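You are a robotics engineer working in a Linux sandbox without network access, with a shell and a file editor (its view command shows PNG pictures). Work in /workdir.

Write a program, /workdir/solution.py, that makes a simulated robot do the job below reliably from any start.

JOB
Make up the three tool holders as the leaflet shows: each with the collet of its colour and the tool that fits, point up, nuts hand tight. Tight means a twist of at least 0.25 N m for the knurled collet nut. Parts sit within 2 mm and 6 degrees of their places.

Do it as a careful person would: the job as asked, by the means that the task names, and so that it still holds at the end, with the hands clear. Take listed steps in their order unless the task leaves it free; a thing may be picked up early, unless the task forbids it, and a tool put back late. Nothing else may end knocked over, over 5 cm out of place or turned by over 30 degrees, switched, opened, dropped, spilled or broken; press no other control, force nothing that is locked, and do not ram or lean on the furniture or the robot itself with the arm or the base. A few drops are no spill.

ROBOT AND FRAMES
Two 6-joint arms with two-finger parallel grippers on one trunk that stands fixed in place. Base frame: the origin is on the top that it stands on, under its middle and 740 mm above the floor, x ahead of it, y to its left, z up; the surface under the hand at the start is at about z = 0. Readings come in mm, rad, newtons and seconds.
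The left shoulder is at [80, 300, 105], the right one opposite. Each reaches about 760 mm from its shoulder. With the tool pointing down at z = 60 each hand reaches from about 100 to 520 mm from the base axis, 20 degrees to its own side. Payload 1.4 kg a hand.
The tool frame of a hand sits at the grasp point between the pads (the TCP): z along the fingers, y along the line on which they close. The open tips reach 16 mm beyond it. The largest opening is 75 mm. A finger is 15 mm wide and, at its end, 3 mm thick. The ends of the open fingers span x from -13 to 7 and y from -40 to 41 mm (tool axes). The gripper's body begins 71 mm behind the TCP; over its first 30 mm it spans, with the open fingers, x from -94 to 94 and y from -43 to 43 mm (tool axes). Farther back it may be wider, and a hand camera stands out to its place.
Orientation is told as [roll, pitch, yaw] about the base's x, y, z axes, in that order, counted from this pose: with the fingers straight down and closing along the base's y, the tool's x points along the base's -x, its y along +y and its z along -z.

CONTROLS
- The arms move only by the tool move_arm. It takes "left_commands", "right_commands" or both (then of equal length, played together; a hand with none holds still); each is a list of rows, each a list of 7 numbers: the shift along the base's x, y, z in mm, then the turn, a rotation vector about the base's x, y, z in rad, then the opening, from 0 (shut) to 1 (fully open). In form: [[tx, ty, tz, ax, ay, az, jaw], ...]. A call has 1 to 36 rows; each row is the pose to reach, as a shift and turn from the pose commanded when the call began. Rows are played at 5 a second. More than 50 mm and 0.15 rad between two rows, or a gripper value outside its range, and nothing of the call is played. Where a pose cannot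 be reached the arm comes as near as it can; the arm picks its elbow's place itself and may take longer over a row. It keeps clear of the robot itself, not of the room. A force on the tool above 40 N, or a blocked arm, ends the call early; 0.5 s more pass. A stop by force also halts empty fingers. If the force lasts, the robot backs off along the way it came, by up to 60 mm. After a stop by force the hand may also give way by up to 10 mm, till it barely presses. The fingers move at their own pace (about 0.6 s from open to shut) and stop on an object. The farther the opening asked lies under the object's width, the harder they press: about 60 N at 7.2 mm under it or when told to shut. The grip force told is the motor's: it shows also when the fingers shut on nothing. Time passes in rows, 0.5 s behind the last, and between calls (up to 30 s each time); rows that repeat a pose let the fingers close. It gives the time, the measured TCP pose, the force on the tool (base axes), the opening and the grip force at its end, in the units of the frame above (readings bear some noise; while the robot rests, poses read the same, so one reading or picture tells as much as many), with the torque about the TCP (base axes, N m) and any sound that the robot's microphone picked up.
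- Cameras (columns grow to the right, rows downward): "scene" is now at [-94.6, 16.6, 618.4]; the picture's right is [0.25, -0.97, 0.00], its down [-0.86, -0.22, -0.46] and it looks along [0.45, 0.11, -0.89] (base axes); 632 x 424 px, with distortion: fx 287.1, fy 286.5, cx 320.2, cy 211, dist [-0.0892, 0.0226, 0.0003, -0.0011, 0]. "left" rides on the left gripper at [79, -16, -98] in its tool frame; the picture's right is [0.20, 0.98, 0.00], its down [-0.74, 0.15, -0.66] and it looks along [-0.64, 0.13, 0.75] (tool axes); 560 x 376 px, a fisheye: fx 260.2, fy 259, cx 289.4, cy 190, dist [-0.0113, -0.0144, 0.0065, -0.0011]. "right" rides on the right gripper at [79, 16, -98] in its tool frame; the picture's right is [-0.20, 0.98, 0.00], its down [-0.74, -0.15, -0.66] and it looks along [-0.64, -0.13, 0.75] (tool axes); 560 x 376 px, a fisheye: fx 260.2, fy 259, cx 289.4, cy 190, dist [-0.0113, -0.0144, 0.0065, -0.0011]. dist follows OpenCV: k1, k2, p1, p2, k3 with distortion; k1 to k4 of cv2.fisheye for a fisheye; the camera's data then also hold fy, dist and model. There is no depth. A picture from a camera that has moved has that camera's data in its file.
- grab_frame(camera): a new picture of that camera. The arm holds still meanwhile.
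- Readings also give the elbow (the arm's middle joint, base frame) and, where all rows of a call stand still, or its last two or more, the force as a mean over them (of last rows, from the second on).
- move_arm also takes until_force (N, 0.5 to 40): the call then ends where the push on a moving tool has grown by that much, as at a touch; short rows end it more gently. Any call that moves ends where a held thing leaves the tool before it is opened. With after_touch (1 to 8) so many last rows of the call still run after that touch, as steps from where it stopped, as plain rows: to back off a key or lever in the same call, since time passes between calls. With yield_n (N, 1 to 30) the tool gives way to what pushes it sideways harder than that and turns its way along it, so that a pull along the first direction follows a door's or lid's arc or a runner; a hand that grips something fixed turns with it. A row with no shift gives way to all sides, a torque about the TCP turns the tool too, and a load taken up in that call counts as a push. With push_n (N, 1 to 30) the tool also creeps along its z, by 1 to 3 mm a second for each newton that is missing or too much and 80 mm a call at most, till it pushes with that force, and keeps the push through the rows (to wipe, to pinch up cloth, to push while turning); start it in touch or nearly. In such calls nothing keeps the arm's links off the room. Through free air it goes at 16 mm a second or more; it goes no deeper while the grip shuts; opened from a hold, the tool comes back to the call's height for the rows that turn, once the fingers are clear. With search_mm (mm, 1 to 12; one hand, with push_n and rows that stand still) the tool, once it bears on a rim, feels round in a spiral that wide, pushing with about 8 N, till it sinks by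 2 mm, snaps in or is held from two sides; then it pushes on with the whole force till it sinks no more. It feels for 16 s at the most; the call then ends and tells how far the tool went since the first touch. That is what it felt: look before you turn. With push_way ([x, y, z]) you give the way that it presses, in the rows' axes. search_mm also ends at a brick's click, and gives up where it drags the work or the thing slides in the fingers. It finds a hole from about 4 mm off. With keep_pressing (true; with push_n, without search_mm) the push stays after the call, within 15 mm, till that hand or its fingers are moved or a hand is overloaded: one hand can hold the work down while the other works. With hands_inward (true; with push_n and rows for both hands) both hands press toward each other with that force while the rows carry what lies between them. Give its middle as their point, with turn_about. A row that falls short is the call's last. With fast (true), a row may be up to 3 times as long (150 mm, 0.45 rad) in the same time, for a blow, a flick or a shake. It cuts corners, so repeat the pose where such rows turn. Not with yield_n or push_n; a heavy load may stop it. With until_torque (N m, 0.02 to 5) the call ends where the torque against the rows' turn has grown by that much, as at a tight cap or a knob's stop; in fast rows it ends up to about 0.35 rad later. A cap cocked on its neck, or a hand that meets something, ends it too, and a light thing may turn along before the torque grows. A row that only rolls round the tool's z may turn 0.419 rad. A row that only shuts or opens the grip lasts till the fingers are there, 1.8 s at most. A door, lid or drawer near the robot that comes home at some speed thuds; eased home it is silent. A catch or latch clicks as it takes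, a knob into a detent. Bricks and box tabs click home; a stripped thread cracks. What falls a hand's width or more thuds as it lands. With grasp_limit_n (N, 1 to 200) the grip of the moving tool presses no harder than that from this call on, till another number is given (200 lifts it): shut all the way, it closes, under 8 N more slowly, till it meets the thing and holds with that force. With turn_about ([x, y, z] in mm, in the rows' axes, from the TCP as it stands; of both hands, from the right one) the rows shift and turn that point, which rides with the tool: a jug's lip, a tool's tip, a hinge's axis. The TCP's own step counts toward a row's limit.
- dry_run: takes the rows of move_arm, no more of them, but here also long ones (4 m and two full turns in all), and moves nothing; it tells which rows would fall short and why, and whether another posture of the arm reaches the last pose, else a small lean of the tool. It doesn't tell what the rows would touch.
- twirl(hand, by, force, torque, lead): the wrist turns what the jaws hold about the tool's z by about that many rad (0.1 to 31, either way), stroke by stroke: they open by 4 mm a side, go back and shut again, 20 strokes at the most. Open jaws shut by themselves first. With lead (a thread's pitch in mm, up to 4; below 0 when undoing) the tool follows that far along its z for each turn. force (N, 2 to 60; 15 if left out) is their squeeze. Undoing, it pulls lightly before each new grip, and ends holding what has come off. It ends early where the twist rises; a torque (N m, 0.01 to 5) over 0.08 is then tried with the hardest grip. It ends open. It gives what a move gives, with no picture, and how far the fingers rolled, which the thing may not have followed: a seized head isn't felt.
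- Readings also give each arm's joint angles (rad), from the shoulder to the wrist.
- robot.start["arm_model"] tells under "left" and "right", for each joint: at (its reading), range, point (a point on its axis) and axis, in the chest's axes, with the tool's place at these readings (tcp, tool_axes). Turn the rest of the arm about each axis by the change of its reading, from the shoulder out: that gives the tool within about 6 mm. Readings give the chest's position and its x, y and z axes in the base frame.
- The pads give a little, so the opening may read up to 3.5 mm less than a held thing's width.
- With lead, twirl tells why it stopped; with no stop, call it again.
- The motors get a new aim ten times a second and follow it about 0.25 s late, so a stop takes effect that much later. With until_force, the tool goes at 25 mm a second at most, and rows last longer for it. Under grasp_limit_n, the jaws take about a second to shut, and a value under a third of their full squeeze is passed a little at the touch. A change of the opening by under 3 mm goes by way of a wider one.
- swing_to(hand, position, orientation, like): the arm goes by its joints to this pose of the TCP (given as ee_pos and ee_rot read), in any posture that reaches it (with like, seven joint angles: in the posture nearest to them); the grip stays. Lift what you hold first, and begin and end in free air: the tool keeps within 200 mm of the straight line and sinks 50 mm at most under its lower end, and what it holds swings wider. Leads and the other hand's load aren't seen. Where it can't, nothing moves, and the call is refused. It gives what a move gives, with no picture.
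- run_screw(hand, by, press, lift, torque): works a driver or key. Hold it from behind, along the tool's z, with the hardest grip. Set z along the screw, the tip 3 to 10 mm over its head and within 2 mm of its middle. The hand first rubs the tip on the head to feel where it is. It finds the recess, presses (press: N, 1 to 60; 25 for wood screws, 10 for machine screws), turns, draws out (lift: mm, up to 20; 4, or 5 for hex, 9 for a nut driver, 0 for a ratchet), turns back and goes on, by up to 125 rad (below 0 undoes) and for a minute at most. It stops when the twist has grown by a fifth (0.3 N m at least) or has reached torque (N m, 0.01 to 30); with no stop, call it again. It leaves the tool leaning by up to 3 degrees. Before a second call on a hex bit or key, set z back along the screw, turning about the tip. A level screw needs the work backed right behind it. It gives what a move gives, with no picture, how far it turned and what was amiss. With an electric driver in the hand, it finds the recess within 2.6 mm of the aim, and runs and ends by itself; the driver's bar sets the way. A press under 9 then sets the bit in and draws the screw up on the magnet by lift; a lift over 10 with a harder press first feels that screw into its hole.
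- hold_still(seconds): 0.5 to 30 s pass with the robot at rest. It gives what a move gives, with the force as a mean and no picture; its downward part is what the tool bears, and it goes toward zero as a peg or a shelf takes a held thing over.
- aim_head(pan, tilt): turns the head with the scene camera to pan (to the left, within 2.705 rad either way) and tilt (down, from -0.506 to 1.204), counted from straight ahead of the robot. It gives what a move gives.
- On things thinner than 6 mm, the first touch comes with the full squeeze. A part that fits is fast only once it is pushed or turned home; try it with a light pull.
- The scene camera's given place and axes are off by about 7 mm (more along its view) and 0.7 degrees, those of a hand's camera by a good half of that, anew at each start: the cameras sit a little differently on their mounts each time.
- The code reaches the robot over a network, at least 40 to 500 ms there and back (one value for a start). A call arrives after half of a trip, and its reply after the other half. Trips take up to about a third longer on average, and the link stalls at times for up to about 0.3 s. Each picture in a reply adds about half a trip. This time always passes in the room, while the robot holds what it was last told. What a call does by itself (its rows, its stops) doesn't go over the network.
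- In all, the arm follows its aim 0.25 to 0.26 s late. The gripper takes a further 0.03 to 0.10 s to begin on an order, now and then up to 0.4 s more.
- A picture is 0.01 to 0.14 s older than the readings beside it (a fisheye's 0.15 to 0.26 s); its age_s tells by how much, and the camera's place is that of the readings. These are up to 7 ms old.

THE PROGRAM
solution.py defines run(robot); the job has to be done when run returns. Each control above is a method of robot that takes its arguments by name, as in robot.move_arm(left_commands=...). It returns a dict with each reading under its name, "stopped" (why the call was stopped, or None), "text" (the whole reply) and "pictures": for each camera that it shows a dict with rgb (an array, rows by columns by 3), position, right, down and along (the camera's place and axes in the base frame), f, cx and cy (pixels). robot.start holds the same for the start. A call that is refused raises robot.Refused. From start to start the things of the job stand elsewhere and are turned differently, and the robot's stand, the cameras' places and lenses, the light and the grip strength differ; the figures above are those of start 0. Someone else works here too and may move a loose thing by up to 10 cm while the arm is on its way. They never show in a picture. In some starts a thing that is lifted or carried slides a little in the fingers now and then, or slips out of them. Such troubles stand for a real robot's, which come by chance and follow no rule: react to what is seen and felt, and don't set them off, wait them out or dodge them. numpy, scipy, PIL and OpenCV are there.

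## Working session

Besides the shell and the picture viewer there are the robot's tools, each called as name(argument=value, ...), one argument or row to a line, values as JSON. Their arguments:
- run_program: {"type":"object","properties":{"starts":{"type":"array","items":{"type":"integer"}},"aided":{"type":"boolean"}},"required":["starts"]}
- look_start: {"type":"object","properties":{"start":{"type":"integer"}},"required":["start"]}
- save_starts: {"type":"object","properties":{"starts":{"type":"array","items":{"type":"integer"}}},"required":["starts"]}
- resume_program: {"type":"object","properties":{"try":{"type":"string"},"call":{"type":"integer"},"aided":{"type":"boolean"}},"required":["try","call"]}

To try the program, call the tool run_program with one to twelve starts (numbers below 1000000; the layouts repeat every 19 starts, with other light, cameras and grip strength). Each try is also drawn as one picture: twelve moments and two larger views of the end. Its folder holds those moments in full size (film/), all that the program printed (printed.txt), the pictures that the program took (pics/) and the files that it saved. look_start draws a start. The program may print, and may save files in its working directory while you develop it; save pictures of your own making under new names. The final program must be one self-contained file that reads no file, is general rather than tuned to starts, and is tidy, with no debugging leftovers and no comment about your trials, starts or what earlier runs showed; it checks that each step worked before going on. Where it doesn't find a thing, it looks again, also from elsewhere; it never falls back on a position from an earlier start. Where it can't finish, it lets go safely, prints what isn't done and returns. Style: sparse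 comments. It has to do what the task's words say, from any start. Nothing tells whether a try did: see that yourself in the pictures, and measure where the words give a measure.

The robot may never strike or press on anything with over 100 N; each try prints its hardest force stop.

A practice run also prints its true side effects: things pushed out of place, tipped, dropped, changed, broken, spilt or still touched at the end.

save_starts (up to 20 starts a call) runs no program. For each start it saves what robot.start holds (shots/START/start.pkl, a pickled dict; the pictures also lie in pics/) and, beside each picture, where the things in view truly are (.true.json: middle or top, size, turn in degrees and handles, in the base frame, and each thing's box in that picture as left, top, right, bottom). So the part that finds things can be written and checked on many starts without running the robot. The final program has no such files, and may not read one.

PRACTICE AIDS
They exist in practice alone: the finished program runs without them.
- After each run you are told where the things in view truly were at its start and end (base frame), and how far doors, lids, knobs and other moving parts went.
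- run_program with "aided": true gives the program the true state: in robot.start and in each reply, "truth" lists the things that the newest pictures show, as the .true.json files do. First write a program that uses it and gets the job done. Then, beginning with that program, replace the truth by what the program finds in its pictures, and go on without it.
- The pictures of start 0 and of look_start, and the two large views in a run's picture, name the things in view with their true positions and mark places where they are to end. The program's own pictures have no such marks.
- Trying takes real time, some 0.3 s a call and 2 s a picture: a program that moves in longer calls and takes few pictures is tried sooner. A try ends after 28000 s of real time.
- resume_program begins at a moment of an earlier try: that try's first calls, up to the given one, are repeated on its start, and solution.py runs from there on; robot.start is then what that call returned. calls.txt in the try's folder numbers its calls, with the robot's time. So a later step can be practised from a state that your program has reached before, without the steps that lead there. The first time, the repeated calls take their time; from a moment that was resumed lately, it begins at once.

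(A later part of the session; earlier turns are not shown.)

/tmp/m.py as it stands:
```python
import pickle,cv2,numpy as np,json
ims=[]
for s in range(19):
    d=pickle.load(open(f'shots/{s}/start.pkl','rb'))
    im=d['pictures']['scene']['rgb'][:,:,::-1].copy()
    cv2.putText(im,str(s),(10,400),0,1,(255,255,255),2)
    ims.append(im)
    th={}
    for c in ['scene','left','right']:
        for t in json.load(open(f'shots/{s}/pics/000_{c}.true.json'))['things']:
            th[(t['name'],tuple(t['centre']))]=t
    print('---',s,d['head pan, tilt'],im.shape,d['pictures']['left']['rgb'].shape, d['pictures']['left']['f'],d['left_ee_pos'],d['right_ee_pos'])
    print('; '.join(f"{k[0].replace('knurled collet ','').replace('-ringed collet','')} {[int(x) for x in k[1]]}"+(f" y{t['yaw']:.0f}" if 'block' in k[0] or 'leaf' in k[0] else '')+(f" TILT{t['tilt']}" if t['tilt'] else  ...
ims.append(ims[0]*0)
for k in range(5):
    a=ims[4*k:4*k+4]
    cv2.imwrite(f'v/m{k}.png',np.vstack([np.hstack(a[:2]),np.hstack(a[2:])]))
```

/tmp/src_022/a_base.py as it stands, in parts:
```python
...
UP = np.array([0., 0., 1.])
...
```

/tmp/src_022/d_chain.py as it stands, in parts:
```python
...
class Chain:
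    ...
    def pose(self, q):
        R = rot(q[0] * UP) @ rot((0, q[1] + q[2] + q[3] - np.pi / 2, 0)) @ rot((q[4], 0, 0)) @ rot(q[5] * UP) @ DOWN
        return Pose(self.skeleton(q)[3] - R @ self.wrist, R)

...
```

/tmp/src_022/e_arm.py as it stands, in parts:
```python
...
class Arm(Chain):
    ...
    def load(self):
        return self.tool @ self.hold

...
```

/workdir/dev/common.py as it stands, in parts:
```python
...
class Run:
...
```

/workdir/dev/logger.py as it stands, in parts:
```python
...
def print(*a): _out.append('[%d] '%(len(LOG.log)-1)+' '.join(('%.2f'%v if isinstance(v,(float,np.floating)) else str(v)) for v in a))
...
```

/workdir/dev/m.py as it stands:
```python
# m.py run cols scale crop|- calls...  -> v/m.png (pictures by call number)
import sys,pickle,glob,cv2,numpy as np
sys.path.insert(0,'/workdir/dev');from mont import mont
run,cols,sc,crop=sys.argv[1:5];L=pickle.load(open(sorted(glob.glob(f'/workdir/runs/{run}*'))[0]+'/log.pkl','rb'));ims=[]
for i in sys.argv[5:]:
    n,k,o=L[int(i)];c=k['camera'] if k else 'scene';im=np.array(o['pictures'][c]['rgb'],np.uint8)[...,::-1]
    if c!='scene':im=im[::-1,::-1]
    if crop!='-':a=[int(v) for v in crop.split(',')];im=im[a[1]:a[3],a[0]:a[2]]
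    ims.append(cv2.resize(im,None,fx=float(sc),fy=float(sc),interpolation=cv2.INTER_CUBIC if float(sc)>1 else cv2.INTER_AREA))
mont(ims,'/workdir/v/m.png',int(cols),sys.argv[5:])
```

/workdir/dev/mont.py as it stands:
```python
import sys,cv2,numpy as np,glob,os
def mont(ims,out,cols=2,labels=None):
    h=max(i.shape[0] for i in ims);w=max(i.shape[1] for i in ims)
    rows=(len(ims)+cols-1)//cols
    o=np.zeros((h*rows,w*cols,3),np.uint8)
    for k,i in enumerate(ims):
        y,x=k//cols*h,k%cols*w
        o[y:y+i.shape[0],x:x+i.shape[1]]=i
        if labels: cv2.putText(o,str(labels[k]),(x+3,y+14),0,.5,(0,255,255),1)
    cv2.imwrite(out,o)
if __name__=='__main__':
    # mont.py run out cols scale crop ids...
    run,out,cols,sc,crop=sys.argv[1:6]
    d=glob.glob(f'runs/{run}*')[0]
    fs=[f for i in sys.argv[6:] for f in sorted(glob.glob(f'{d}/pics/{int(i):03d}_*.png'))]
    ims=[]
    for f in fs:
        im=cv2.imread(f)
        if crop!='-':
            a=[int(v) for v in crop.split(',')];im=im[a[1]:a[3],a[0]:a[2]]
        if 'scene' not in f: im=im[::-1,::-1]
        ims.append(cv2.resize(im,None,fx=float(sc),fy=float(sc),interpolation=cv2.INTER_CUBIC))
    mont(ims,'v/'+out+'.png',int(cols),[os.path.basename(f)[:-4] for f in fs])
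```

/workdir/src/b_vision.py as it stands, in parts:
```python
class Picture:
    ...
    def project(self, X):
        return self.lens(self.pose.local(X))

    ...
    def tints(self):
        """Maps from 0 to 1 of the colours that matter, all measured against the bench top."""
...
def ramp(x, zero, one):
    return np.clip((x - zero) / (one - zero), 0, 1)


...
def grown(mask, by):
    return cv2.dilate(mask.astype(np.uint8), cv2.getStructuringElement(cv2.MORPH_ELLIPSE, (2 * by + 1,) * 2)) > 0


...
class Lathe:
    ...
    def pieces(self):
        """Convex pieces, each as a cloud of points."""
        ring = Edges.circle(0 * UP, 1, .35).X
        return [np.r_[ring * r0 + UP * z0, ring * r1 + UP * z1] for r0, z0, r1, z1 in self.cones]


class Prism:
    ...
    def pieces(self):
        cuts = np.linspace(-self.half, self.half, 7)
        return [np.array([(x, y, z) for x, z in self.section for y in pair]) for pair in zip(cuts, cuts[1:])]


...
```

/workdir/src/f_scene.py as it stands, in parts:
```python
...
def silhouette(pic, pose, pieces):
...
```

run_program(
  starts=[101,120,111,115,123,103,108,117,118,112,110,116],
)

```text
start 101: the program ran to its end; ended at 1055 s after 568 calls; force stops 0; side effects: none; picture: runs/024_start101/film.png
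truly, at the start (base frame, mm): red-ringed collet middle [438.0, -41.0, 17.0], turned -42.0 degrees; thin end mill middle [245.0, -621.0, 37.0], turned -84.0 degrees; yellow-ringed collet middle [407.0, 25.0, 17.0], turned 171.0 degrees; spotting drill middle [234.0, -510.0, 41.0], turned -84.0 degrees; blue-ringed collet middle [164.0, 46.0, 17.0], turned -100.0 degrees; thick end mill middle [240.0, -565.0, 46.0], turned -84.0 degrees; knurled collet nut middle [368.0, -77.0, 11.0], turned -106.0 degrees; knurled collet nut middle [160.0, -255.0, 11.0], turned 26.0 degrees; knurled collet nut middle [74.0, -565.0, 11.0], turned 76.0 degrees; leaflet middle [586.0, -370.0, 133.0], turned -94.0 degrees; magnifying glass middle [620.0, 210.0, 9.0], turned -70.0 degrees; collet block middle [235.0, 40.0, 9.0], turned -90.0 degrees; tool block middle [240.0, -565.0, 13.0], turned -84.0 degrees
truly, at the end (base frame, mm): red-ringed collet middle [260.0, -150.0, 94.0], turned 151.0 degrees; thin end mill middle [260.0, -150.0, 110.0], turned 13.0 degrees; yellow-ringed collet middle [260.0, -250.0, 94.0], turned 136.0 degrees; spotting drill middle [260.0, -250.0, 114.0], turned -23.0 degrees; blue-ringed collet middle [260.0, -350.0, 94.0], turned -136.0 degrees; thick end mill middle [260.0, -350.0, 119.0], turned -38.0 degrees; knurled collet nut middle [260.0, -150.0, 100.0], turned -105.0 degrees; knurled collet nut middle [260.0, -250.0, 100.0], turned 47.0 degrees; knurled collet nut middle [260.0, -350.0, 100.0], turned 129.0 degrees; tool block middle [239.0, -565.0, 13.0], turned -84.0 degrees
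[36] TROUBLE collet red it slipped out of the fingers
[321] TIGHT 25.61 0.78
[463] TIGHT 25.78 1.05
[563] TIGHT 25.55 0.70

start 120: the program ran to its end; ended at 1003 s after 585 calls; force stops 0; side effects: none; picture: runs/024_start120/film.png
truly, at the start (base frame, mm): red-ringed collet middle [438.0, -41.0, 17.0], turned -42.0 degrees; thin end mill middle [245.0, -621.0, 37.0], turned -84.0 degrees; yellow-ringed collet middle [407.0, 25.0, 17.0], turned 171.0 degrees; spotting drill middle [234.0, -510.0, 41.0], turned -84.0 degrees; blue-ringed collet middle [164.0, 46.0, 17.0], turned -100.0 degrees; thick end mill middle [240.0, -565.0, 46.0], turned -84.0 degrees; knurled collet nut middle [368.0, -77.0, 11.0], turned -106.0 degrees; knurled collet nut middle [160.0, -255.0, 11.0], turned 26.0 degrees; knurled collet nut middle [74.0, -565.0, 11.0], turned 76.0 degrees; leaflet middle [586.0, -370.0, 133.0], turned -94.0 degrees; magnifying glass middle [620.0, 210.0, 9.0], turned -70.0 degrees; collet block middle [235.0, 40.0, 9.0], turned -90.0 degrees; tool block middle [240.0, -565.0, 13.0], turned -84.0 degrees
truly, at the end (base frame, mm): red-ringed collet middle [260.0, -150.0, 94.0], turned -39.0 degrees; thin end mill middle [260.0, -150.0, 110.0], turned 11.0 degrees; yellow-ringed collet middle [260.0, -250.0, 94.0], turned 148.0 degrees; spotting drill middle [259.0, -250.0, 114.0], turned -12.0 degrees; blue-ringed collet middle [260.0, -350.0, 94.0], turned -128.0 degrees; thick end mill middle [259.0, -350.0, 119.0], turned -44.0 degrees; knurled collet nut middle [260.0, -150.0, 100.0], turned -101.0 degrees; knurled collet nut middle [260.0, -250.0, 100.0], turned 42.0 degrees; knurled collet nut middle [260.0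, -350.0, 100.0], turned 132.0 degrees; tool block middle [240.0, -565.0, 13.0], turned -84.0 degrees
[329] TIGHT 25.60 0.63
[467] TIGHT 25.50 0.65
[580] TIGHT 25.47 0.62

start 111: the program ran to its end; ended at 1080 s after 548 calls; force stops 0; side effects: none; picture: runs/024_start111/film.png
truly, at the start (base frame, mm): red-ringed collet middle [426.0, -172.0, 17.0], turned -149.0 degrees; thin end mill middle [142.0, -480.0, 37.0], turned -97.0 degrees; yellow-ringed collet middle [438.0, -49.0, 17.0], turned -155.0 degrees; blue-ringed collet middle [538.0, 57.0, 17.0], turned -25.0 degrees; thick end mill middle [149.0, -424.0, 46.0], turned -97.0 degrees; knurled collet nut middle [167.0, 40.0, 11.0], turned -83.0 degrees; knurled collet nut middle [191.0, -56.0, 11.0], turned 77.0 degrees; knurled collet nut middle [400.0, -315.0, 11.0], turned -109.0 degrees; collet block middle [285.0, 140.0, 9.0], turned -90.0 degrees; leaflet middle [601.0, -208.0, 133.0], turned -99.0 degrees; tool block middle [149.0, -424.0, 13.0], turned -97.0 degrees; magnifying glass middle [670.0, 310.0, 9.0], turned -70.0 degrees
truly, at the end (base frame, mm): red-ringed collet middle [310.0, -50.0, 94.0], turned -175.0 degrees; thin end mill middle [310.0, -50.0, 110.0], turned 58.0 degrees; yellow-ringed collet middle [310.0, -150.0, 94.0], turned -179.0 degrees; spotting drill middle [310.0, -150.0, 114.0], turned 10.0 degrees; blue-ringed collet middle [310.0, -250.0, 94.0], turned -50.0 degrees; thick end mill middle [310.0, -250.0, 119.0], turned -1.0 degrees; knurled collet nut middle [310.0, -50.0, 100.0], turned -126.0 degrees; knurled collet nut middle [310.0, -150.0, 100.0], turned 32.0 degrees; knurled collet nut middle [310.0, -250.0, 100.0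], turned -130.0 degrees; tool block middle [148.0, -424.0, 13.0], turned -97.0 degrees
[325] TIGHT 25.61 0.65
[445] TIGHT 25.60 0.71
[543] TIGHT 25.74 0.61

start 115: the program ran to its end; ended at 1281 s after 666 calls; force stops 0; side effects: none; picture: runs/024_start115/film.png
truly, at the start (base frame, mm): red-ringed collet middle [155.0, -57.0, 17.0], turned -158.0 degrees; thin end mill middle [217.0, -340.0, 37.0], turned -70.0 degrees; yellow-ringed collet middle [391.0, 65.0, 17.0], turned -151.0 degrees; spotting drill middle [180.0, -234.0, 41.0], turned -70.0 degrees; blue-ringed collet middle [395.0, -31.0, 17.0], turned 67.0 degrees; thick end mill middle [199.0, -287.0, 46.0], turned -70.0 degrees; knurled collet nut middle [540.0, 249.0, 11.0], turned -62.0 degrees; knurled collet nut middle [369.0, 256.0, 11.0], turned 27.0 degrees; knurled collet nut middle [382.0, -238.0, 11.0], turned 159.0 degrees; collet block middle [285.0, 190.0, 9.0], turned -90.0 degrees; tool block middle [199.0, -287.0, 13.0], turned -70.0 degrees; leaflet middle [600.0, -141.0, 133.0], turned -72.0 degrees; magnifying glass middle [670.0, 360.0, 9.0], turned -70.0 degrees; calculator middle [670.0, -580.0, 10.0], turned -102.0 degrees
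truly, at the end (base frame, mm): red-ringed collet middle [310.0, 0.0, 94.0], turned -180.0 degrees; thin end mill middle [310.0, -1.0, 110.0], turned 25.0 degrees; yellow-ringed collet middle [310.0, -100.0, 94.0], turned -138.0 degrees; spotting drill middle [310.0, -100.0, 114.0], turned -21.0 degrees; blue-ringed collet middle [310.0, -200.0, 94.0], turned 144.0 degrees; thick end mill middle [310.0, -200.0, 119.0], turned -11.0 degrees; knurled collet nut middle [310.0, -100.0, 100.0], turned -129.0 degrees; knurled collet nut middle [310.0, 0.0, 100.0], turned -26.0 degrees; knurled collet nut middle [310.0, -200.0, 100.0], turned -164.0 degrees
[32] TROUBLE collet red it slipped out of the fingers
[107] TROUBLE collet yellow it slipped out of the fingers
[109] TROUBLE collet yellow stopped in row 1 (right hand): the held thing left the tool; the commanded pose is now the measured one
[442] TIGHT 25.77 0.70
[565] TIGHT 25.92 0.78
[661] TIGHT 25.88 0.66

start 123: the program ran to its end; ended at 1027 s after 609 calls; force stops 0; side effects: none; picture: runs/024_start123/film.png
truly, at the start (base frame, mm): red-ringed collet middle [154.0, 238.0, 17.0], turned -108.0 degrees; yellow-ringed collet middle [317.0, 185.0, 17.0], turned 157.0 degrees; spotting drill middle [160.0, -285.0, 41.0], turned -72.0 degrees; blue-ringed collet middle [120.0, -106.0, 17.0], turned 175.0 degrees; knurled collet nut middle [397.0, 154.0, 11.0], turned 88.0 degrees; knurled collet nut middle [339.0, 76.0, 11.0], turned 180.0 degrees; knurled collet nut middle [394.0, -207.0, 11.0], turned 156.0 degrees; collet block middle [235.0, 190.0, 9.0], turned -90.0 degrees; leaflet middle [553.0, -119.0, 133.0], turned -86.0 degrees; tool block middle [177.0, -338.0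, 13.0], turned -72.0 degrees; magnifying glass middle [620.0, 360.0, 9.0], turned -70.0 degrees; calculator middle [620.0, -580.0, 10.0], turned -102.0 degrees
truly, at the end (base frame, mm): red-ringed collet middle [260.0, 0.0, 94.0], turned -71.0 degrees; thin end mill middle [259.0, 0.0, 110.0], turned -24.0 degrees; yellow-ringed collet middle [260.0, -100.0, 94.0], turned 121.0 degrees; spotting drill middle [260.0, -100.0, 114.0], turned -24.0 degrees; blue-ringed collet middle [260.0, -200.0, 94.0], turned 145.0 degrees; thick end mill middle [260.0, -200.0, 119.0], turned 12.0 degrees; knurled collet nut middle [260.0, 0.0, 100.0], turned 31.0 degrees; knurled collet nut middle [260.0, -200.0, 100.0], turned 170.0 degrees; knurled collet nut middle [260.0, -100.0, 100.0], turned 148.0 degrees; tool block middle [177.0, -338.0, 13.0], turned -72.0 degrees
[351] TIGHT 25.77 0.73
[371] TROUBLE nut yellow it slipped out of the fingers
[473] TIGHT 25.74 0.60
[603] TIGHT 25.47 0.68

start 103: the program ran to its end; ended at 1104 s after 597 calls; force stops 0; side effects: none; picture: runs/024_start103/film.png
truly, at the start (base frame, mm): red-ringed collet middle [394.0, 102.0, 17.0], turned -128.0 degrees; yellow-ringed collet middle [182.0, -132.0, 17.0], turned 129.0 degrees; spotting drill middle [164.0, -319.0, 41.0], turned -78.0 degrees; blue-ringed collet middle [379.0, 204.0, 17.0], turned -121.0 degrees; knurled collet nut middle [386.0, 330.0, 11.0], turned 38.0 degrees; knurled collet nut middle [162.0, 141.0, 11.0], turned 52.0 degrees; knurled collet nut middle [444.0, -359.0, 11.0], turned 10.0 degrees; collet block middle [285.0, 190.0, 9.0], turned -90.0 degrees; tool block middle [175.0, -374.0, 13.0], turned -78.0 degrees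; magnifying glass middle [670.0, 360.0, 9.0], turned -70.0 degrees; leaflet middle [633.0, -38.0, 133.0], turned -93.0 degrees; calculator middle [670.0, -580.0, 10.0], turned -102.0 degrees
truly, at the end (base frame, mm): red-ringed collet middle [310.0, 0.0, 94.0], turned -67.0 degrees; thin end mill middle [310.0, -1.0, 110.0], turned 55.0 degrees; yellow-ringed collet middle [310.0, -100.0, 94.0], turned 118.0 degrees; spotting drill middle [309.0, -100.0, 114.0], turned -16.0 degrees; blue-ringed collet middle [310.0, -200.0, 94.0], turned -168.0 degrees; thick end mill middle [310.0, -200.0, 119.0], turned 18.0 degrees; knurled collet nut middle [310.0, 0.0, 100.0], turned -31.0 degrees; knurled collet nut middle [310.0, -100.0, 100.0], turned -17.0 degrees; knurled collet nut middle [310.0, -200.0, 100.0], turned 28.0 degrees; tool block middle [176.0, -374.0, 13.0], turned -78.0 degrees
[23] TROUBLE collet red it stands elsewhere
[356] TIGHT 25.81 0.68
[483] TIGHT 26.00 0.62
[592] TIGHT 25.44 0.66

start 108: the program ran to its end; ended at 1060 s after 621 calls; force stops 0; side effects: none; picture: runs/024_start108/film.png
truly, at the start (base frame, mm): red-ringed collet middle [387.0, -148.0, 17.0], turned -98.0 degrees; thin end mill middle [189.0, -529.0, 37.0], turned -91.0 degrees; yellow-ringed collet middle [113.0, -82.0, 17.0], turned -24.0 degrees; blue-ringed collet middle [342.0, -71.0, 17.0], turned 111.0 degrees; thick end mill middle [190.0, -473.0, 46.0], turned -91.0 degrees; knurled collet nut middle [468.0, 129.0, 11.0], turned -39.0 degrees; knurled collet nut middle [278.0, 294.0, 11.0], turned -43.0 degrees; knurled collet nut middle [158.0, -211.0, 11.0], turned 154.0 degrees; leaflet middle [592.0, -150.0, 133.0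], turned -89.0 degrees; collet block middle [235.0, 140.0, 9.0], turned -90.0 degrees; magnifying glass middle [620.0, 310.0, 9.0], turned -70.0 degrees; tool block middle [190.0, -473.0, 13.0], turned -91.0 degrees; calculator middle [620.0, -630.0, 10.0], turned -102.0 degrees
truly, at the end (base frame, mm): red-ringed collet middle [260.0, -50.0, 94.0], turned -97.0 degrees; thin end mill middle [260.0, -50.0, 110.0], turned 29.0 degrees; yellow-ringed collet middle [260.0, -151.0, 94.0], turned -61.0 degrees; spotting drill middle [260.0, -151.0, 114.0], turned 17.0 degrees; blue-ringed collet middle [260.0, -250.0, 94.0], turned 173.0 degrees; thick end mill middle [260.0, -250.0, 119.0], turned -19.0 degrees; knurled collet nut middle [260.0, -150.0, 100.0], turned -102.0 degrees; knurled collet nut middle [260.0, -50.0, 100.0], turned -124.0 degrees; knurled collet nut middle [260.0, -250.0, 100.0], turned 16.0 degrees; tool block middle [190.0, -472.0, 13.0], turned -91.0 degrees
[372] TIGHT 25.82 0.64
[512] TIGHT 25.88 1.22
[616] TIGHT 25.48 0.64

start 117: the program ran to its end; ended at 1039 s after 586 calls; force stops 0; side effects: none; picture: runs/024_start117/film.png
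truly, at the start (base frame, mm): red-ringed collet middle [398.0, 88.0, 17.0], turned 164.0 degrees; thin end mill middle [239.0, -465.0, 37.0], turned -55.0 degrees; yellow-ringed collet middle [283.0, 147.0, 17.0], turned -129.0 degrees; spotting drill middle [175.0, -373.0, 41.0], turned -55.0 degrees; blue-ringed collet middle [213.0, -159.0, 17.0], turned 52.0 degrees; thick end mill middle [207.0, -419.0, 46.0], turned -55.0 degrees; knurled collet nut middle [264.0, 292.0, 11.0], turned 52.0 degrees; knurled collet nut middle [350.0, 262.0, 11.0], turned 132.0 degrees; knurled collet nut middle [180.0, -74.0, 11.0], turned -174.0 degrees; tool block middle [207.0, -419.0, 13.0], turned -55.0 degrees; collet block middle [227.0, 96.0, 9.0], turned -105.0 degrees; magnifying glass middle [670.0, 360.0, 9.0], turned -70.0 degrees; leaflet middle [596.0, -43.0, 133.0], turned -99.0 degrees; calculator middle [670.0, -580.0, 10.0], turned -102.0 degrees
truly, at the end (base frame, mm): red-ringed collet middle [310.0, 0.0, 94.0], turned 150.0 degrees; thin end mill middle [310.0, 0.0, 110.0], turned 30.0 degrees; yellow-ringed collet middle [310.0, -100.0, 94.0], turned -178.0 degrees; spotting drill middle [310.0, -100.0, 114.0], turned 53.0 degrees; blue-ringed collet middle [310.0, -200.0, 94.0], turned -11.0 degrees; thick end mill middle [310.0, -200.0, 119.0], turned 30.0 degrees; knurled collet nut middle [310.0, 0.0, 100.0], turned -43.0 degrees; knurled collet nut middle [310.0, -100.0, 100.0], turned 65.0 degrees; knurled collet nut middle [310.0, -200.0, 100.0], turned 123.0 degrees; tool block middle [207.0, -419.0, 13.0], turned -55.0 degrees
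[23] TROUBLE collet red it stands elsewhere
[333] TIGHT 25.79 0.85
[470] TIGHT 25.53 0.60
[581] TIGHT 25.66 1.09

start 118: the program ran to its end; ended at 2614 s after 970 calls; force stops 0; side effects: none; picture: runs/024_start118/film.png
truly, at the start (base frame, mm): red-ringed collet middle [96.0, 77.0, 17.0], turned 76.0 degrees; thin end mill middle [262.0, -448.0, 37.0], turned -125.0 degrees; yellow-ringed collet middle [428.0, 222.0, 17.0], turned 41.0 degrees; spotting drill middle [326.0, -356.0, 41.0], turned -125.0 degrees; blue-ringed collet middle [157.0, 79.0, 17.0], turned 6.0 degrees; thick end mill middle [294.0, -402.0, 46.0], turned -125.0 degrees; knurled collet nut middle [374.0, 54.0, 11.0], turned 179.0 degrees; knurled collet nut middle [320.0, 328.0, 11.0], turned 161.0 degrees; knurled collet nut middle [426.0, -166.0, 11.0], turned -111.0 degrees; tool block middle [294.0, -402.0, 13.0], turned -125.0 degrees; collet block middle [285.0, 190.0, 9.0], turned -90.0 degrees; magnifying glass middle [670.0, 360.0, 9.0], turned -70.0 degrees; leaflet middle [642.0, -107.0, 133.0], turned -105.0 degrees; calculator middle [670.0, -580.0, 10.0], turned -102.0 degrees
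truly, at the end (base frame, mm): red-ringed collet middle [310.0, 0.0, 94.0], turned 114.0 degrees; thin end mill middle [310.0, 0.0, 110.0], turned -40.0 degrees; yellow-ringed collet middle [310.0, -100.0, 94.0], turned -6.0 degrees; spotting drill middle [310.0, -100.0, 114.0], turned -65.0 degrees; blue-ringed collet middle [310.0, -200.0, 94.0], turned -41.0 degrees; thick end mill middle [326.0, -390.0, 32.0], turned -70.0 degrees; knurled collet nut middle [310.0, -100.0, 100.0], turned 179.0 degrees; knurled collet nut middle [310.0, 0.0, 100.0], turned 94.0 degrees; knurled collet nut middle [426.0, -166.0, 11.0], turned -111.0 degrees; tool block middle [293.0, -403.0, 13.0], turned -125.0 degrees
[203] TROUBLE tool blue it slipped out of the fingers
[210] TROUBLE tool blue it stands elsewhere
[213] TROUBLE tool blue it is not where it was
[241] TROUBLE tool blue it is not where it was
[278] TROUBLE tool blue it is not where it was
[300] TROUBLE tool blue it is not where it was
[345] TROUBLE tool blue it is out of reach
[376] TROUBLE tool blue it is not where it was
[404] TROUBLE tool blue it is not where it was
[420] TROUBLE tool blue it is not where it was
[525] TIGHT 25.65 0.61
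[631] TIGHT 25.51 0.75
[663] TROUBLE tool blue it is not where it was
[691] TROUBLE tool blue it is not where it was
[728] TROUBLE tool blue it is not where it was
[765] TROUBLE tool blue it is not where it was
[793] TROUBLE tool blue it is not where it was
[821] TROUBLE tool blue it is not where it was
[858] TROUBLE tool blue it is out of reach
[895] TROUBLE tool blue it is not where it was
[932] TROUBL

start 112: the program ran to its end; ended at 1256 s after 615 calls; force stops 0; side effects: none; picture: runs/024_start112/film.png
truly, at the start (base frame, mm): red-ringed collet middle [249.0, -29.0, 17.0], turned -161.0 degrees; thin end mill middle [198.0, -334.0, 37.0], turned -80.0 degrees; yellow-ringed collet middle [552.0, 73.0, 17.0], turned -121.0 degrees; spotting drill middle [178.0, -224.0, 41.0], turned -80.0 degrees; blue-ringed collet middle [419.0, -99.0, 17.0], turned -171.0 degrees; thick end mill middle [188.0, -279.0, 46.0], turned -80.0 degrees; knurled collet nut middle [266.0, 359.0, 11.0], turned 97.0 degrees; knurled collet nut middle [396.0, 129.0, 11.0], turned 130.0 degrees; knurled collet nut middle [389.0, -334.0, 11.0], turned -164.0 degrees; collet block middle [285.0, 190.0, 9.0], turned -90.0 degrees; leaflet middle [614.0, -210.0, 133.0], turned -100.0 degrees; tool block middle [188.0, -279.0, 13.0], turned -80.0 degrees; magnifying glass middle [670.0, 360.0, 9.0], turned -70.0 degrees; calculator middle [670.0, -580.0, 10.0], turned -102.0 degrees
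truly, at the end (base frame, mm): red-ringed collet middle [310.0, 0.0, 94.0], turned -138.0 degrees; thin end mill middle [309.0, 0.0, 110.0], turned 28.0 degrees; yellow-ringed collet middle [310.0, -100.0, 94.0], turned -154.0 degrees; spotting drill middle [310.0, -101.0, 114.0], turned -44.0 degrees; blue-ringed collet middle [310.0, -200.0, 94.0], turned 141.0 degrees; thick end mill middle [310.0, -201.0, 119.0], turned -19.0 degrees; knurled collet nut middle [310.0, 0.0, 100.0], turned 7.0 degrees; knurled collet nut middle [310.0, -100.0, 100.0], turned 76.0 degrees; knurled collet nut middle [310.0, -200.0, 100.0], turned -162.0 degrees
[373] TIGHT 25.47 0.63
[491] TIGHT 25.63 0.65
[610] TIGHT 25.87 0.72

start 110: the program ran to its end; ended at 1170 s after 666 calls; force stops 0; side effects: none; picture: runs/024_start110/film.png
truly, at the start (base frame, mm): red-ringed collet middle [393.0, -179.0, 17.0], turned -168.0 degrees; thin end mill middle [207.0, -383.0, 37.0], turned -64.0 degrees; yellow-ringed collet middle [375.0, 207.0, 17.0], turned 29.0 degrees; spotting drill middle [158.0, -282.0, 41.0], turned -64.0 degrees; blue-ringed collet middle [460.0, 270.0, 17.0], turned -16.0 degrees; thick end mill middle [182.0, -332.0, 46.0], turned -64.0 degrees; knurled collet nut middle [406.0, -90.0, 11.0], turned 48.0 degrees; knurled collet nut middle [218.0, -94.0, 11.0], turned 149.0 degrees; knurled collet nut middle [401.0, -435.0, 11.0], turned -43.0 degrees; collet block middle [285.0, 190.0, 9.0], turned -90.0 degrees; tool block middle [182.0, -332.0, 13.0], turned -64.0 degrees; leaflet middle [623.0, -149.0, 133.0], turned -78.0 degrees; magnifying glass middle [670.0, 360.0, 9.0], turned -70.0 degrees; calculator middle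 [670.0, -580.0, 10.0], turned -102.0 degrees
truly, at the end (base frame, mm): red-ringed collet middle [310.0, 0.0, 94.0], turned -178.0 degrees; thin end mill middle [310.0, 0.0, 110.0], turned 56.0 degrees; yellow-ringed collet middle [310.0, -100.0, 94.0], turned -9.0 degrees; spotting drill middle [310.0, -100.0, 114.0], turned -18.0 degrees; blue-ringed collet middle [310.0, -200.0, 94.0], turned -53.0 degrees; thick end mill middle [310.0, -200.0, 119.0], turned 17.0 degrees; knurled collet nut middle [310.0, 0.0, 100.0], turned 74.0 degrees; knurled collet nut middle [310.0, -100.0, 100.0], turned 147.0 degrees; knurled collet nut middle [310.0, -200.0, 100.0], turned -18.0 degrees; tool block middle [182.0, -332.0, 13.0], turned -64.0 degrees
[36] regard 0.60 [ 0.13 -0.   -3.86] SLID 
[54] TROUBLE collet yellow it stands elsewhere
[197] touch [  0.05  -0.12 -14.14] SLID
[426] TIGHT 25.51 0.71
[530] TIGHT 25.40 0.84
[554] TROUBLE nut blue it is not on the holder
[661] TIGHT 25.51 0.80

start 116: the program ran to its end; ended at 993 s after 536 calls; force stops 0; side effects: none; picture: runs/024_start116/film.png
truly, at the start (base frame, mm): red-ringed collet middle [384.0, 25.0, 17.0], turned 69.0 degrees; thin end mill middle [248.0, -485.0, 37.0], turned -125.0 degrees; yellow-ringed collet middle [193.0, -57.0, 17.0], turned 92.0 degrees; spotting drill middle [313.0, -393.0, 41.0], turned -125.0 degrees; blue-ringed collet middle [348.0, -179.0, 17.0], turned 15.0 degrees; thick end mill middle [281.0, -439.0, 46.0], turned -125.0 degrees; knurled collet nut middle [104.0, 107.0, 11.0], turned 95.0 degrees; knurled collet nut middle [111.0, -65.0, 11.0], turned -130.0 degrees; knurled collet nut middle [19.0, -452.0, 11.0], turned -58.0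 degrees; leaflet middle [493.0, -267.0, 133.0], turned -90.0 degrees; tool block middle [281.0, -439.0, 13.0], turned -125.0 degrees; collet block middle [235.0, 140.0, 9.0], turned -90.0 degrees; magnifying glass middle [620.0, 310.0, 9.0], turned -70.0 degrees; calculator middle [620.0, -630.0, 10.0], turned -102.0 degrees
truly, at the end (base frame, mm): red-ringed collet middle [260.0, -50.0, 94.0], turned 44.0 degrees; thin end mill middle [260.0, -50.0, 110.0], turned -41.0 degrees; yellow-ringed collet middle [260.0, -150.0, 94.0], turned 127.0 degrees; spotting drill middle [260.0, -151.0, 114.0], turned -53.0 degrees; blue-ringed collet middle [259.0, -250.0, 94.0], turned 89.0 degrees; thick end mill middle [259.0, -250.0, 119.0], turned -77.0 degrees; knurled collet nut middle [260.0, -50.0, 100.0], turned 43.0 degrees; knurled collet nut middle [260.0, -150.0, 100.0], turned 169.0 degrees; knurled collet nut middle [260.0, -250.0, 100.0], turned 68.0 degrees; tool block middle [280.0, -439.0, 13.0], turned -125.0 degrees
[323] TIGHT 25.55 0.64
[432] TIGHT 25.97 0.91
[531] TIGHT 25.55 0.68
```

```bash
cd /workdir; cp -r src /tmp/src_024; dev/p 024_start118 196 300 "look|glance"; echo; dev/p 024_start115 96 118 "look|glance"; echo; dev/p 024_start110 540 560 "look|glance"; python3 dev/m.py 024_start118 3 .9 - 202 208 210 213 239 241 2>&1 | tail -1
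```

```text
[200] measure tool blue 0.34 [ 0.2   0.41 -0.  ] 
[202] regard 0.04 [0.   0.01 0.  ]  
[203]   > stopped in row 1 (right hand): the held thing left the tool; the commanded pose is now the measured one
[203] TROUBLE tool blue it slipped out of the fingers
[208] PLAN tool blue 4.67 right 1.29 0.00 [ 336.08 -395.76    5.52] None
[210] TROUBLE tool blue it stands elsewhere
[211] PLAN tool blue 0.08 right 0.35 -0.21 [ 355.82 -373.71   -0.02] None
[213] TROUBLE tool blue it is not where it was
[239] PLAN tool blue 8.38 right 1.79 0.00 [ 353.12 -423.31    5.28] [ 200.75 -195.94    5.55]
[241] TROUBLE tool blue it is not where it was
[276] PLAN tool blue 3.46 right 0.79 -3.14 [ 513.18 -440.23    4.62] None
[278] TROUBLE tool blue it is not where it was
[298] PLAN tool blue 4.34 right 1.29 0.00 [ 321.06 -430.25    5.29] None
[300] TROUBLE tool blue it is not where it was

[100] measure collet yellow 0.53 [-1.19  0.31 -0.21] 
[106] measure collet yellow 0.50 [2.69 0.43 0.35] 
[107] TROUBLE collet yellow it slipped out of the fingers
[108] PLAN collet yellow 3.35 left 1.99 0.00 [387.96  57.48   9.36] [173.88 104.04   9.5 ]
[109]   > stopped in row 1 (right hand): the held thing left the tool; the commanded pose is now the measured one
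[109] TROUBLE collet yellow stopped in row 1 (right hand): the held thing left the tool; the commanded pose is now the measured one
[110] PLAN collet yellow 4.01 right 1.44 -2.93 [387.91  57.43   9.49] [173.88 104.04   9.5 ]

[541] measure nut 0.79 [-1.17 -0.88 -0.49] 
[544] measure nut 0.78 [-0.11 -0.09 -0.35] 
[546] regard 0.78 [0.01 0.05 0.01]  
[547]   > heard: thud | stopped in row 12 (right hand): the held thing left the tool; the commanded pose is now the measured one
[550] check nut 0.17 0.13 [-0.06  0.02 -2.74] 
[552] check nut 0.29 0.12 [-0.01 -0.04 -5.46] 
[554] check nut 0.22 0.13 [-0.02  0.04 -5.59] 
[554] TROUBLE nut blue it is not on the holder
[557] PLAN nut 0.32 right 0.35 0.00 [ 386.67 -305.35    0.07] None
```

View /workdir/v/m.png

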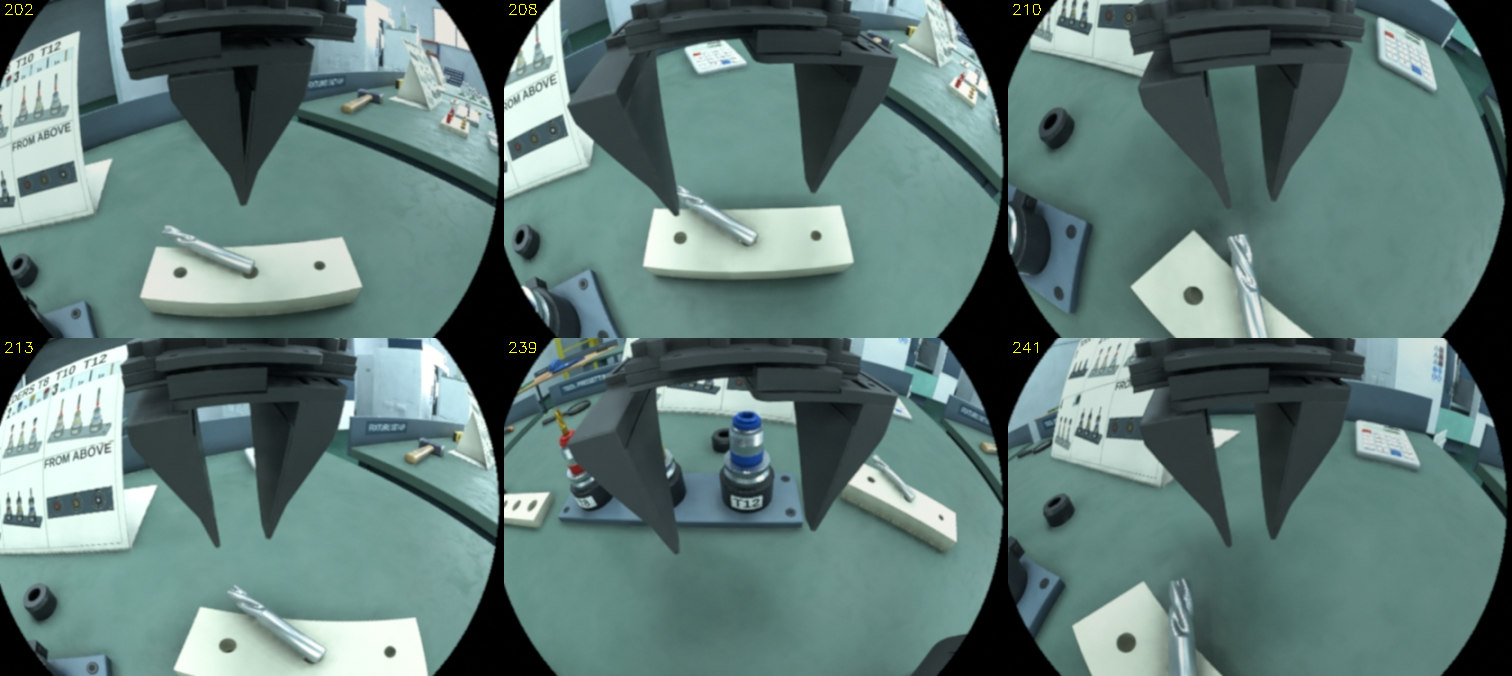

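```bash
cd /workdir; grep -c "" /dev/null; grep -h "TROUBLE" runs/02[0-4]*/log.txt | sed 's/^\[[0-9]*\] TROUBLE //; s/ red / /; s/ yellow / /; s/ blue / /' | cut -c1-70 | sort | uniq -c | sort -rn; cat > /tmp/a.py <<'E'
exec(open('/workdir/dev/common.py').read())
D=pickle.load(open('/tmp/drops.pkl','rb'))
print([(d['c'][0],d['T']['tilt'],int(d['T']['centre'][2])) for d in D if d['kind']=='tool'])
ims=[];names=[]
for r,i in (('024_start118',202),('024_start118',210),('024_start118',239),('024_start118',300),('022_start10',338),('022_start4',380),('022_start0',683),('022_start16',320)):
    pic,J,a=Run(r).pic(i);b=J.scene.tool_block
    over=grown(silhouette(pic,b.pose,b.shape.pieces()),2);log=np.log(pic.rgb+8);d=log-np.median(log[over],0)
    m=pic.tints['steel']*np.where(over,ramp(d[...,2]-d[...,0],.04,.1)*ramp(d[...,2]-d[...,1],-.02,.02),1)
    u,v=np.clip(pic.project(b.pose.p+30*UP).astype(int),(90,70),(470,306))
    im=np.hstack([pic.rgb[v-70:v+70,u-90:u+90,::-1],np.dstack([m[v-70:v+70,u-90:u+90]*255]*3)]).astype(np.uint8)[::-1,::-1]
    ims.append(cv2.resize(im,None,fx=1.3,fy=1.3));names.append(r[9:]+':%d'%i)
mont(ims,'v/m.png',3,names)
E
python3 /tmp/a.py
```

```text
0
     42 collet it slipped out of the fingers
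     31 tool it is not where it was
     26 nut it slipped out of the fingers
     18 nut it is out of reach
     15 tool it slipped out of the fingers
     12 collet it stands elsewhere
     10 tool the tool for the blue holder is nowhere to be seen
      8 collet it is not where it was
      7 nut it is not where it was
      7 collet it is out of reach
      6 tool it is out of reach
      5 tool it stands elsewhere
      4 collet the collet for the red holder is nowhere to be seen
      3 tool out of reach
      3 nut out of reach
      3 nut it stands elsewhere
      2 tool the tool for the yellow holder is nowhere to be seen
      2 nut it is not on the holder
      2 collet the collet for the yellow holder is nowhere to be seen
      1 tool the tool for the red holder is nowhere to be seen
      1 tool it is not on the holder
      1 nut a move was refused: row 1 steps farther than a row can; nothing mo
      1 collet stopped in row 1 (right hand): the held thing left the tool; th
      1 collet it is not on the holder
[('y', 90, 5), ('b', 88, 8), ('r', 0, 33), ('y', 0, 37), ('b', 67, 21), ('r', 0, 33), ('y', 0, 37), ('b', 90, 6), ('r', 0, 33), ('b', 0, 42), ('r', 0, 33), ('y', 0, 49), ('r', 0, 59), ('y', 0, 49), ('b', 0, 42), ('r', 0, 33), ('b', 0, 42), ('y', 0, 63), ('y', 0, 63), ('b', 90, 6), ('r', 0, 33), ('y', 90, 5), ('r', 0, 33), ('b', 90, 6), ('b', 0, 68), ('r', 90, 4), ('y', 90, 5)]
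```

View /workdir/v/m.png

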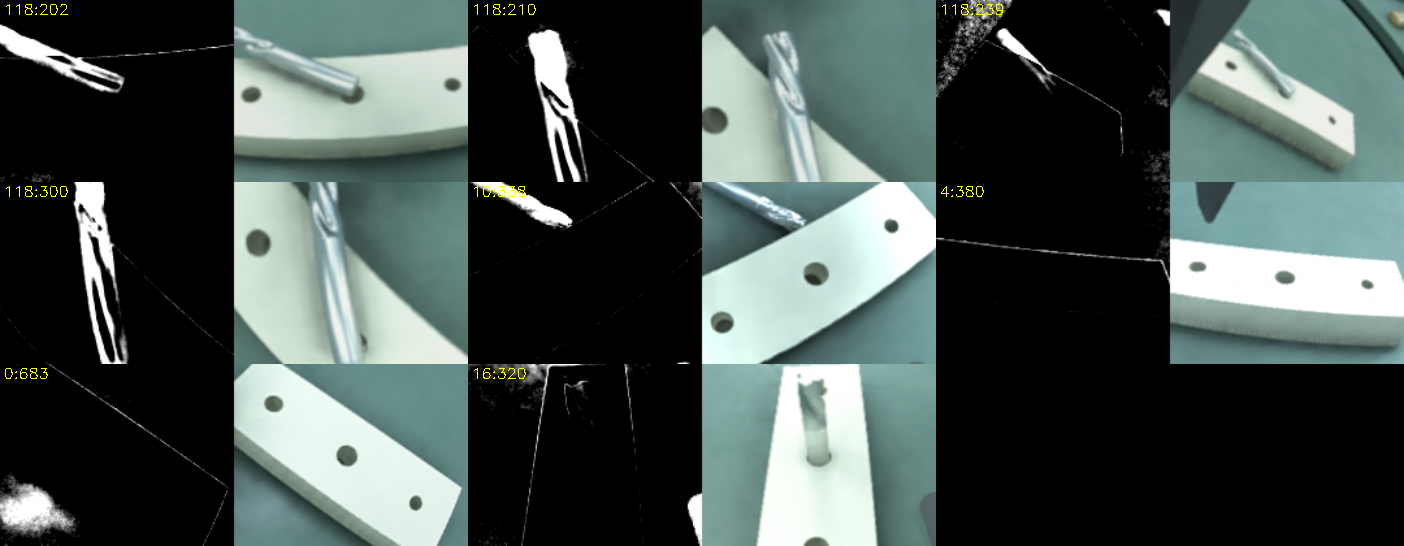

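```bash
cd /workdir; grep -B6 -A3 "was refused" runs/02[0-4]*/log.txt | cut -c6-220; grep -B4 -E "TROUBLE (tool|nut) [a-z]* out of reach" runs/022*/log.txt | grep ">" | cut -c6-260
```

```text
020_start63/log.txt-[483]   twist 0.22 0.30 0.37 [-2.9  1.8  0.2]
020_start63/log.txt-[484]   stroke 25.87 0.41 [0.2 0.1 2.6] [ 1.82  0.13 90.14]
020_start63/log.txt-[485]   twist 1.23 0.17 0.20 [-3.2  4.5  0.2]
020_start63/log.txt-[485]   stroke 26.04 1.23 [-3.2  4.5  0.2] [ 1.1  -0.68 90.05]
020_start63/log.txt-[485] TIGHT 26.04 1.23
020_start63/log.txt-[486] REFUSED row 1 steps farther than a row can; nothing moved
020_start63/log.txt:[486] TROUBLE nut blue a move was refused: row 1 steps farther than a row can; nothing moved
020_start63/log.txt-[486] strokes right 0.00 1.09 -1.71
020_start63/log.txt-[488] look 0.59 517 [-0.  -0.2 -0.4] [ 0. -0.  0.]
020_start63/log.txt-[496]   > stopped in row 5 (right hand): the torque grew by the amount asked; the commanded pose is now the measured one
022_start6/log.txt-[338]   > right hand out of reach, approached as far as the arm can: row 6 (row 6: the arm would meet the robot's body; short by 7.0 mm and 0.157 rad)
022_start6/log.txt-[342]   > left hand out of reach, approached as far as the arm can: row 35 (row 35: the arm would meet the robot's body; short by 9.0 mm and 0.017 rad)
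022_start6/log.txt-[451]   > left hand out of reach, approached as far as the arm can: row 31 (row 31: the arm would meet the other arm; short by 27.0 mm and 0.052 rad)
022_start6/log.txt-[453]   > left hand out of reach, approached as far as the arm can: row 1 (row 1: the arm would meet the other arm; short by 35.0 mm and 0.07 rad)
022_start6/log.txt-[478]   > left hand out of reach, approached as far as the arm can: row 1 (row 1: the arm would meet the robot's body; short by 12.0 mm and 0.017 rad)
022_start6/log.txt-[574]   > right hand out of reach, approached as far as the arm can: row 34 (row 34: the arm would meet the robot's body; short by 8.0 mm and 0.052 rad)
```

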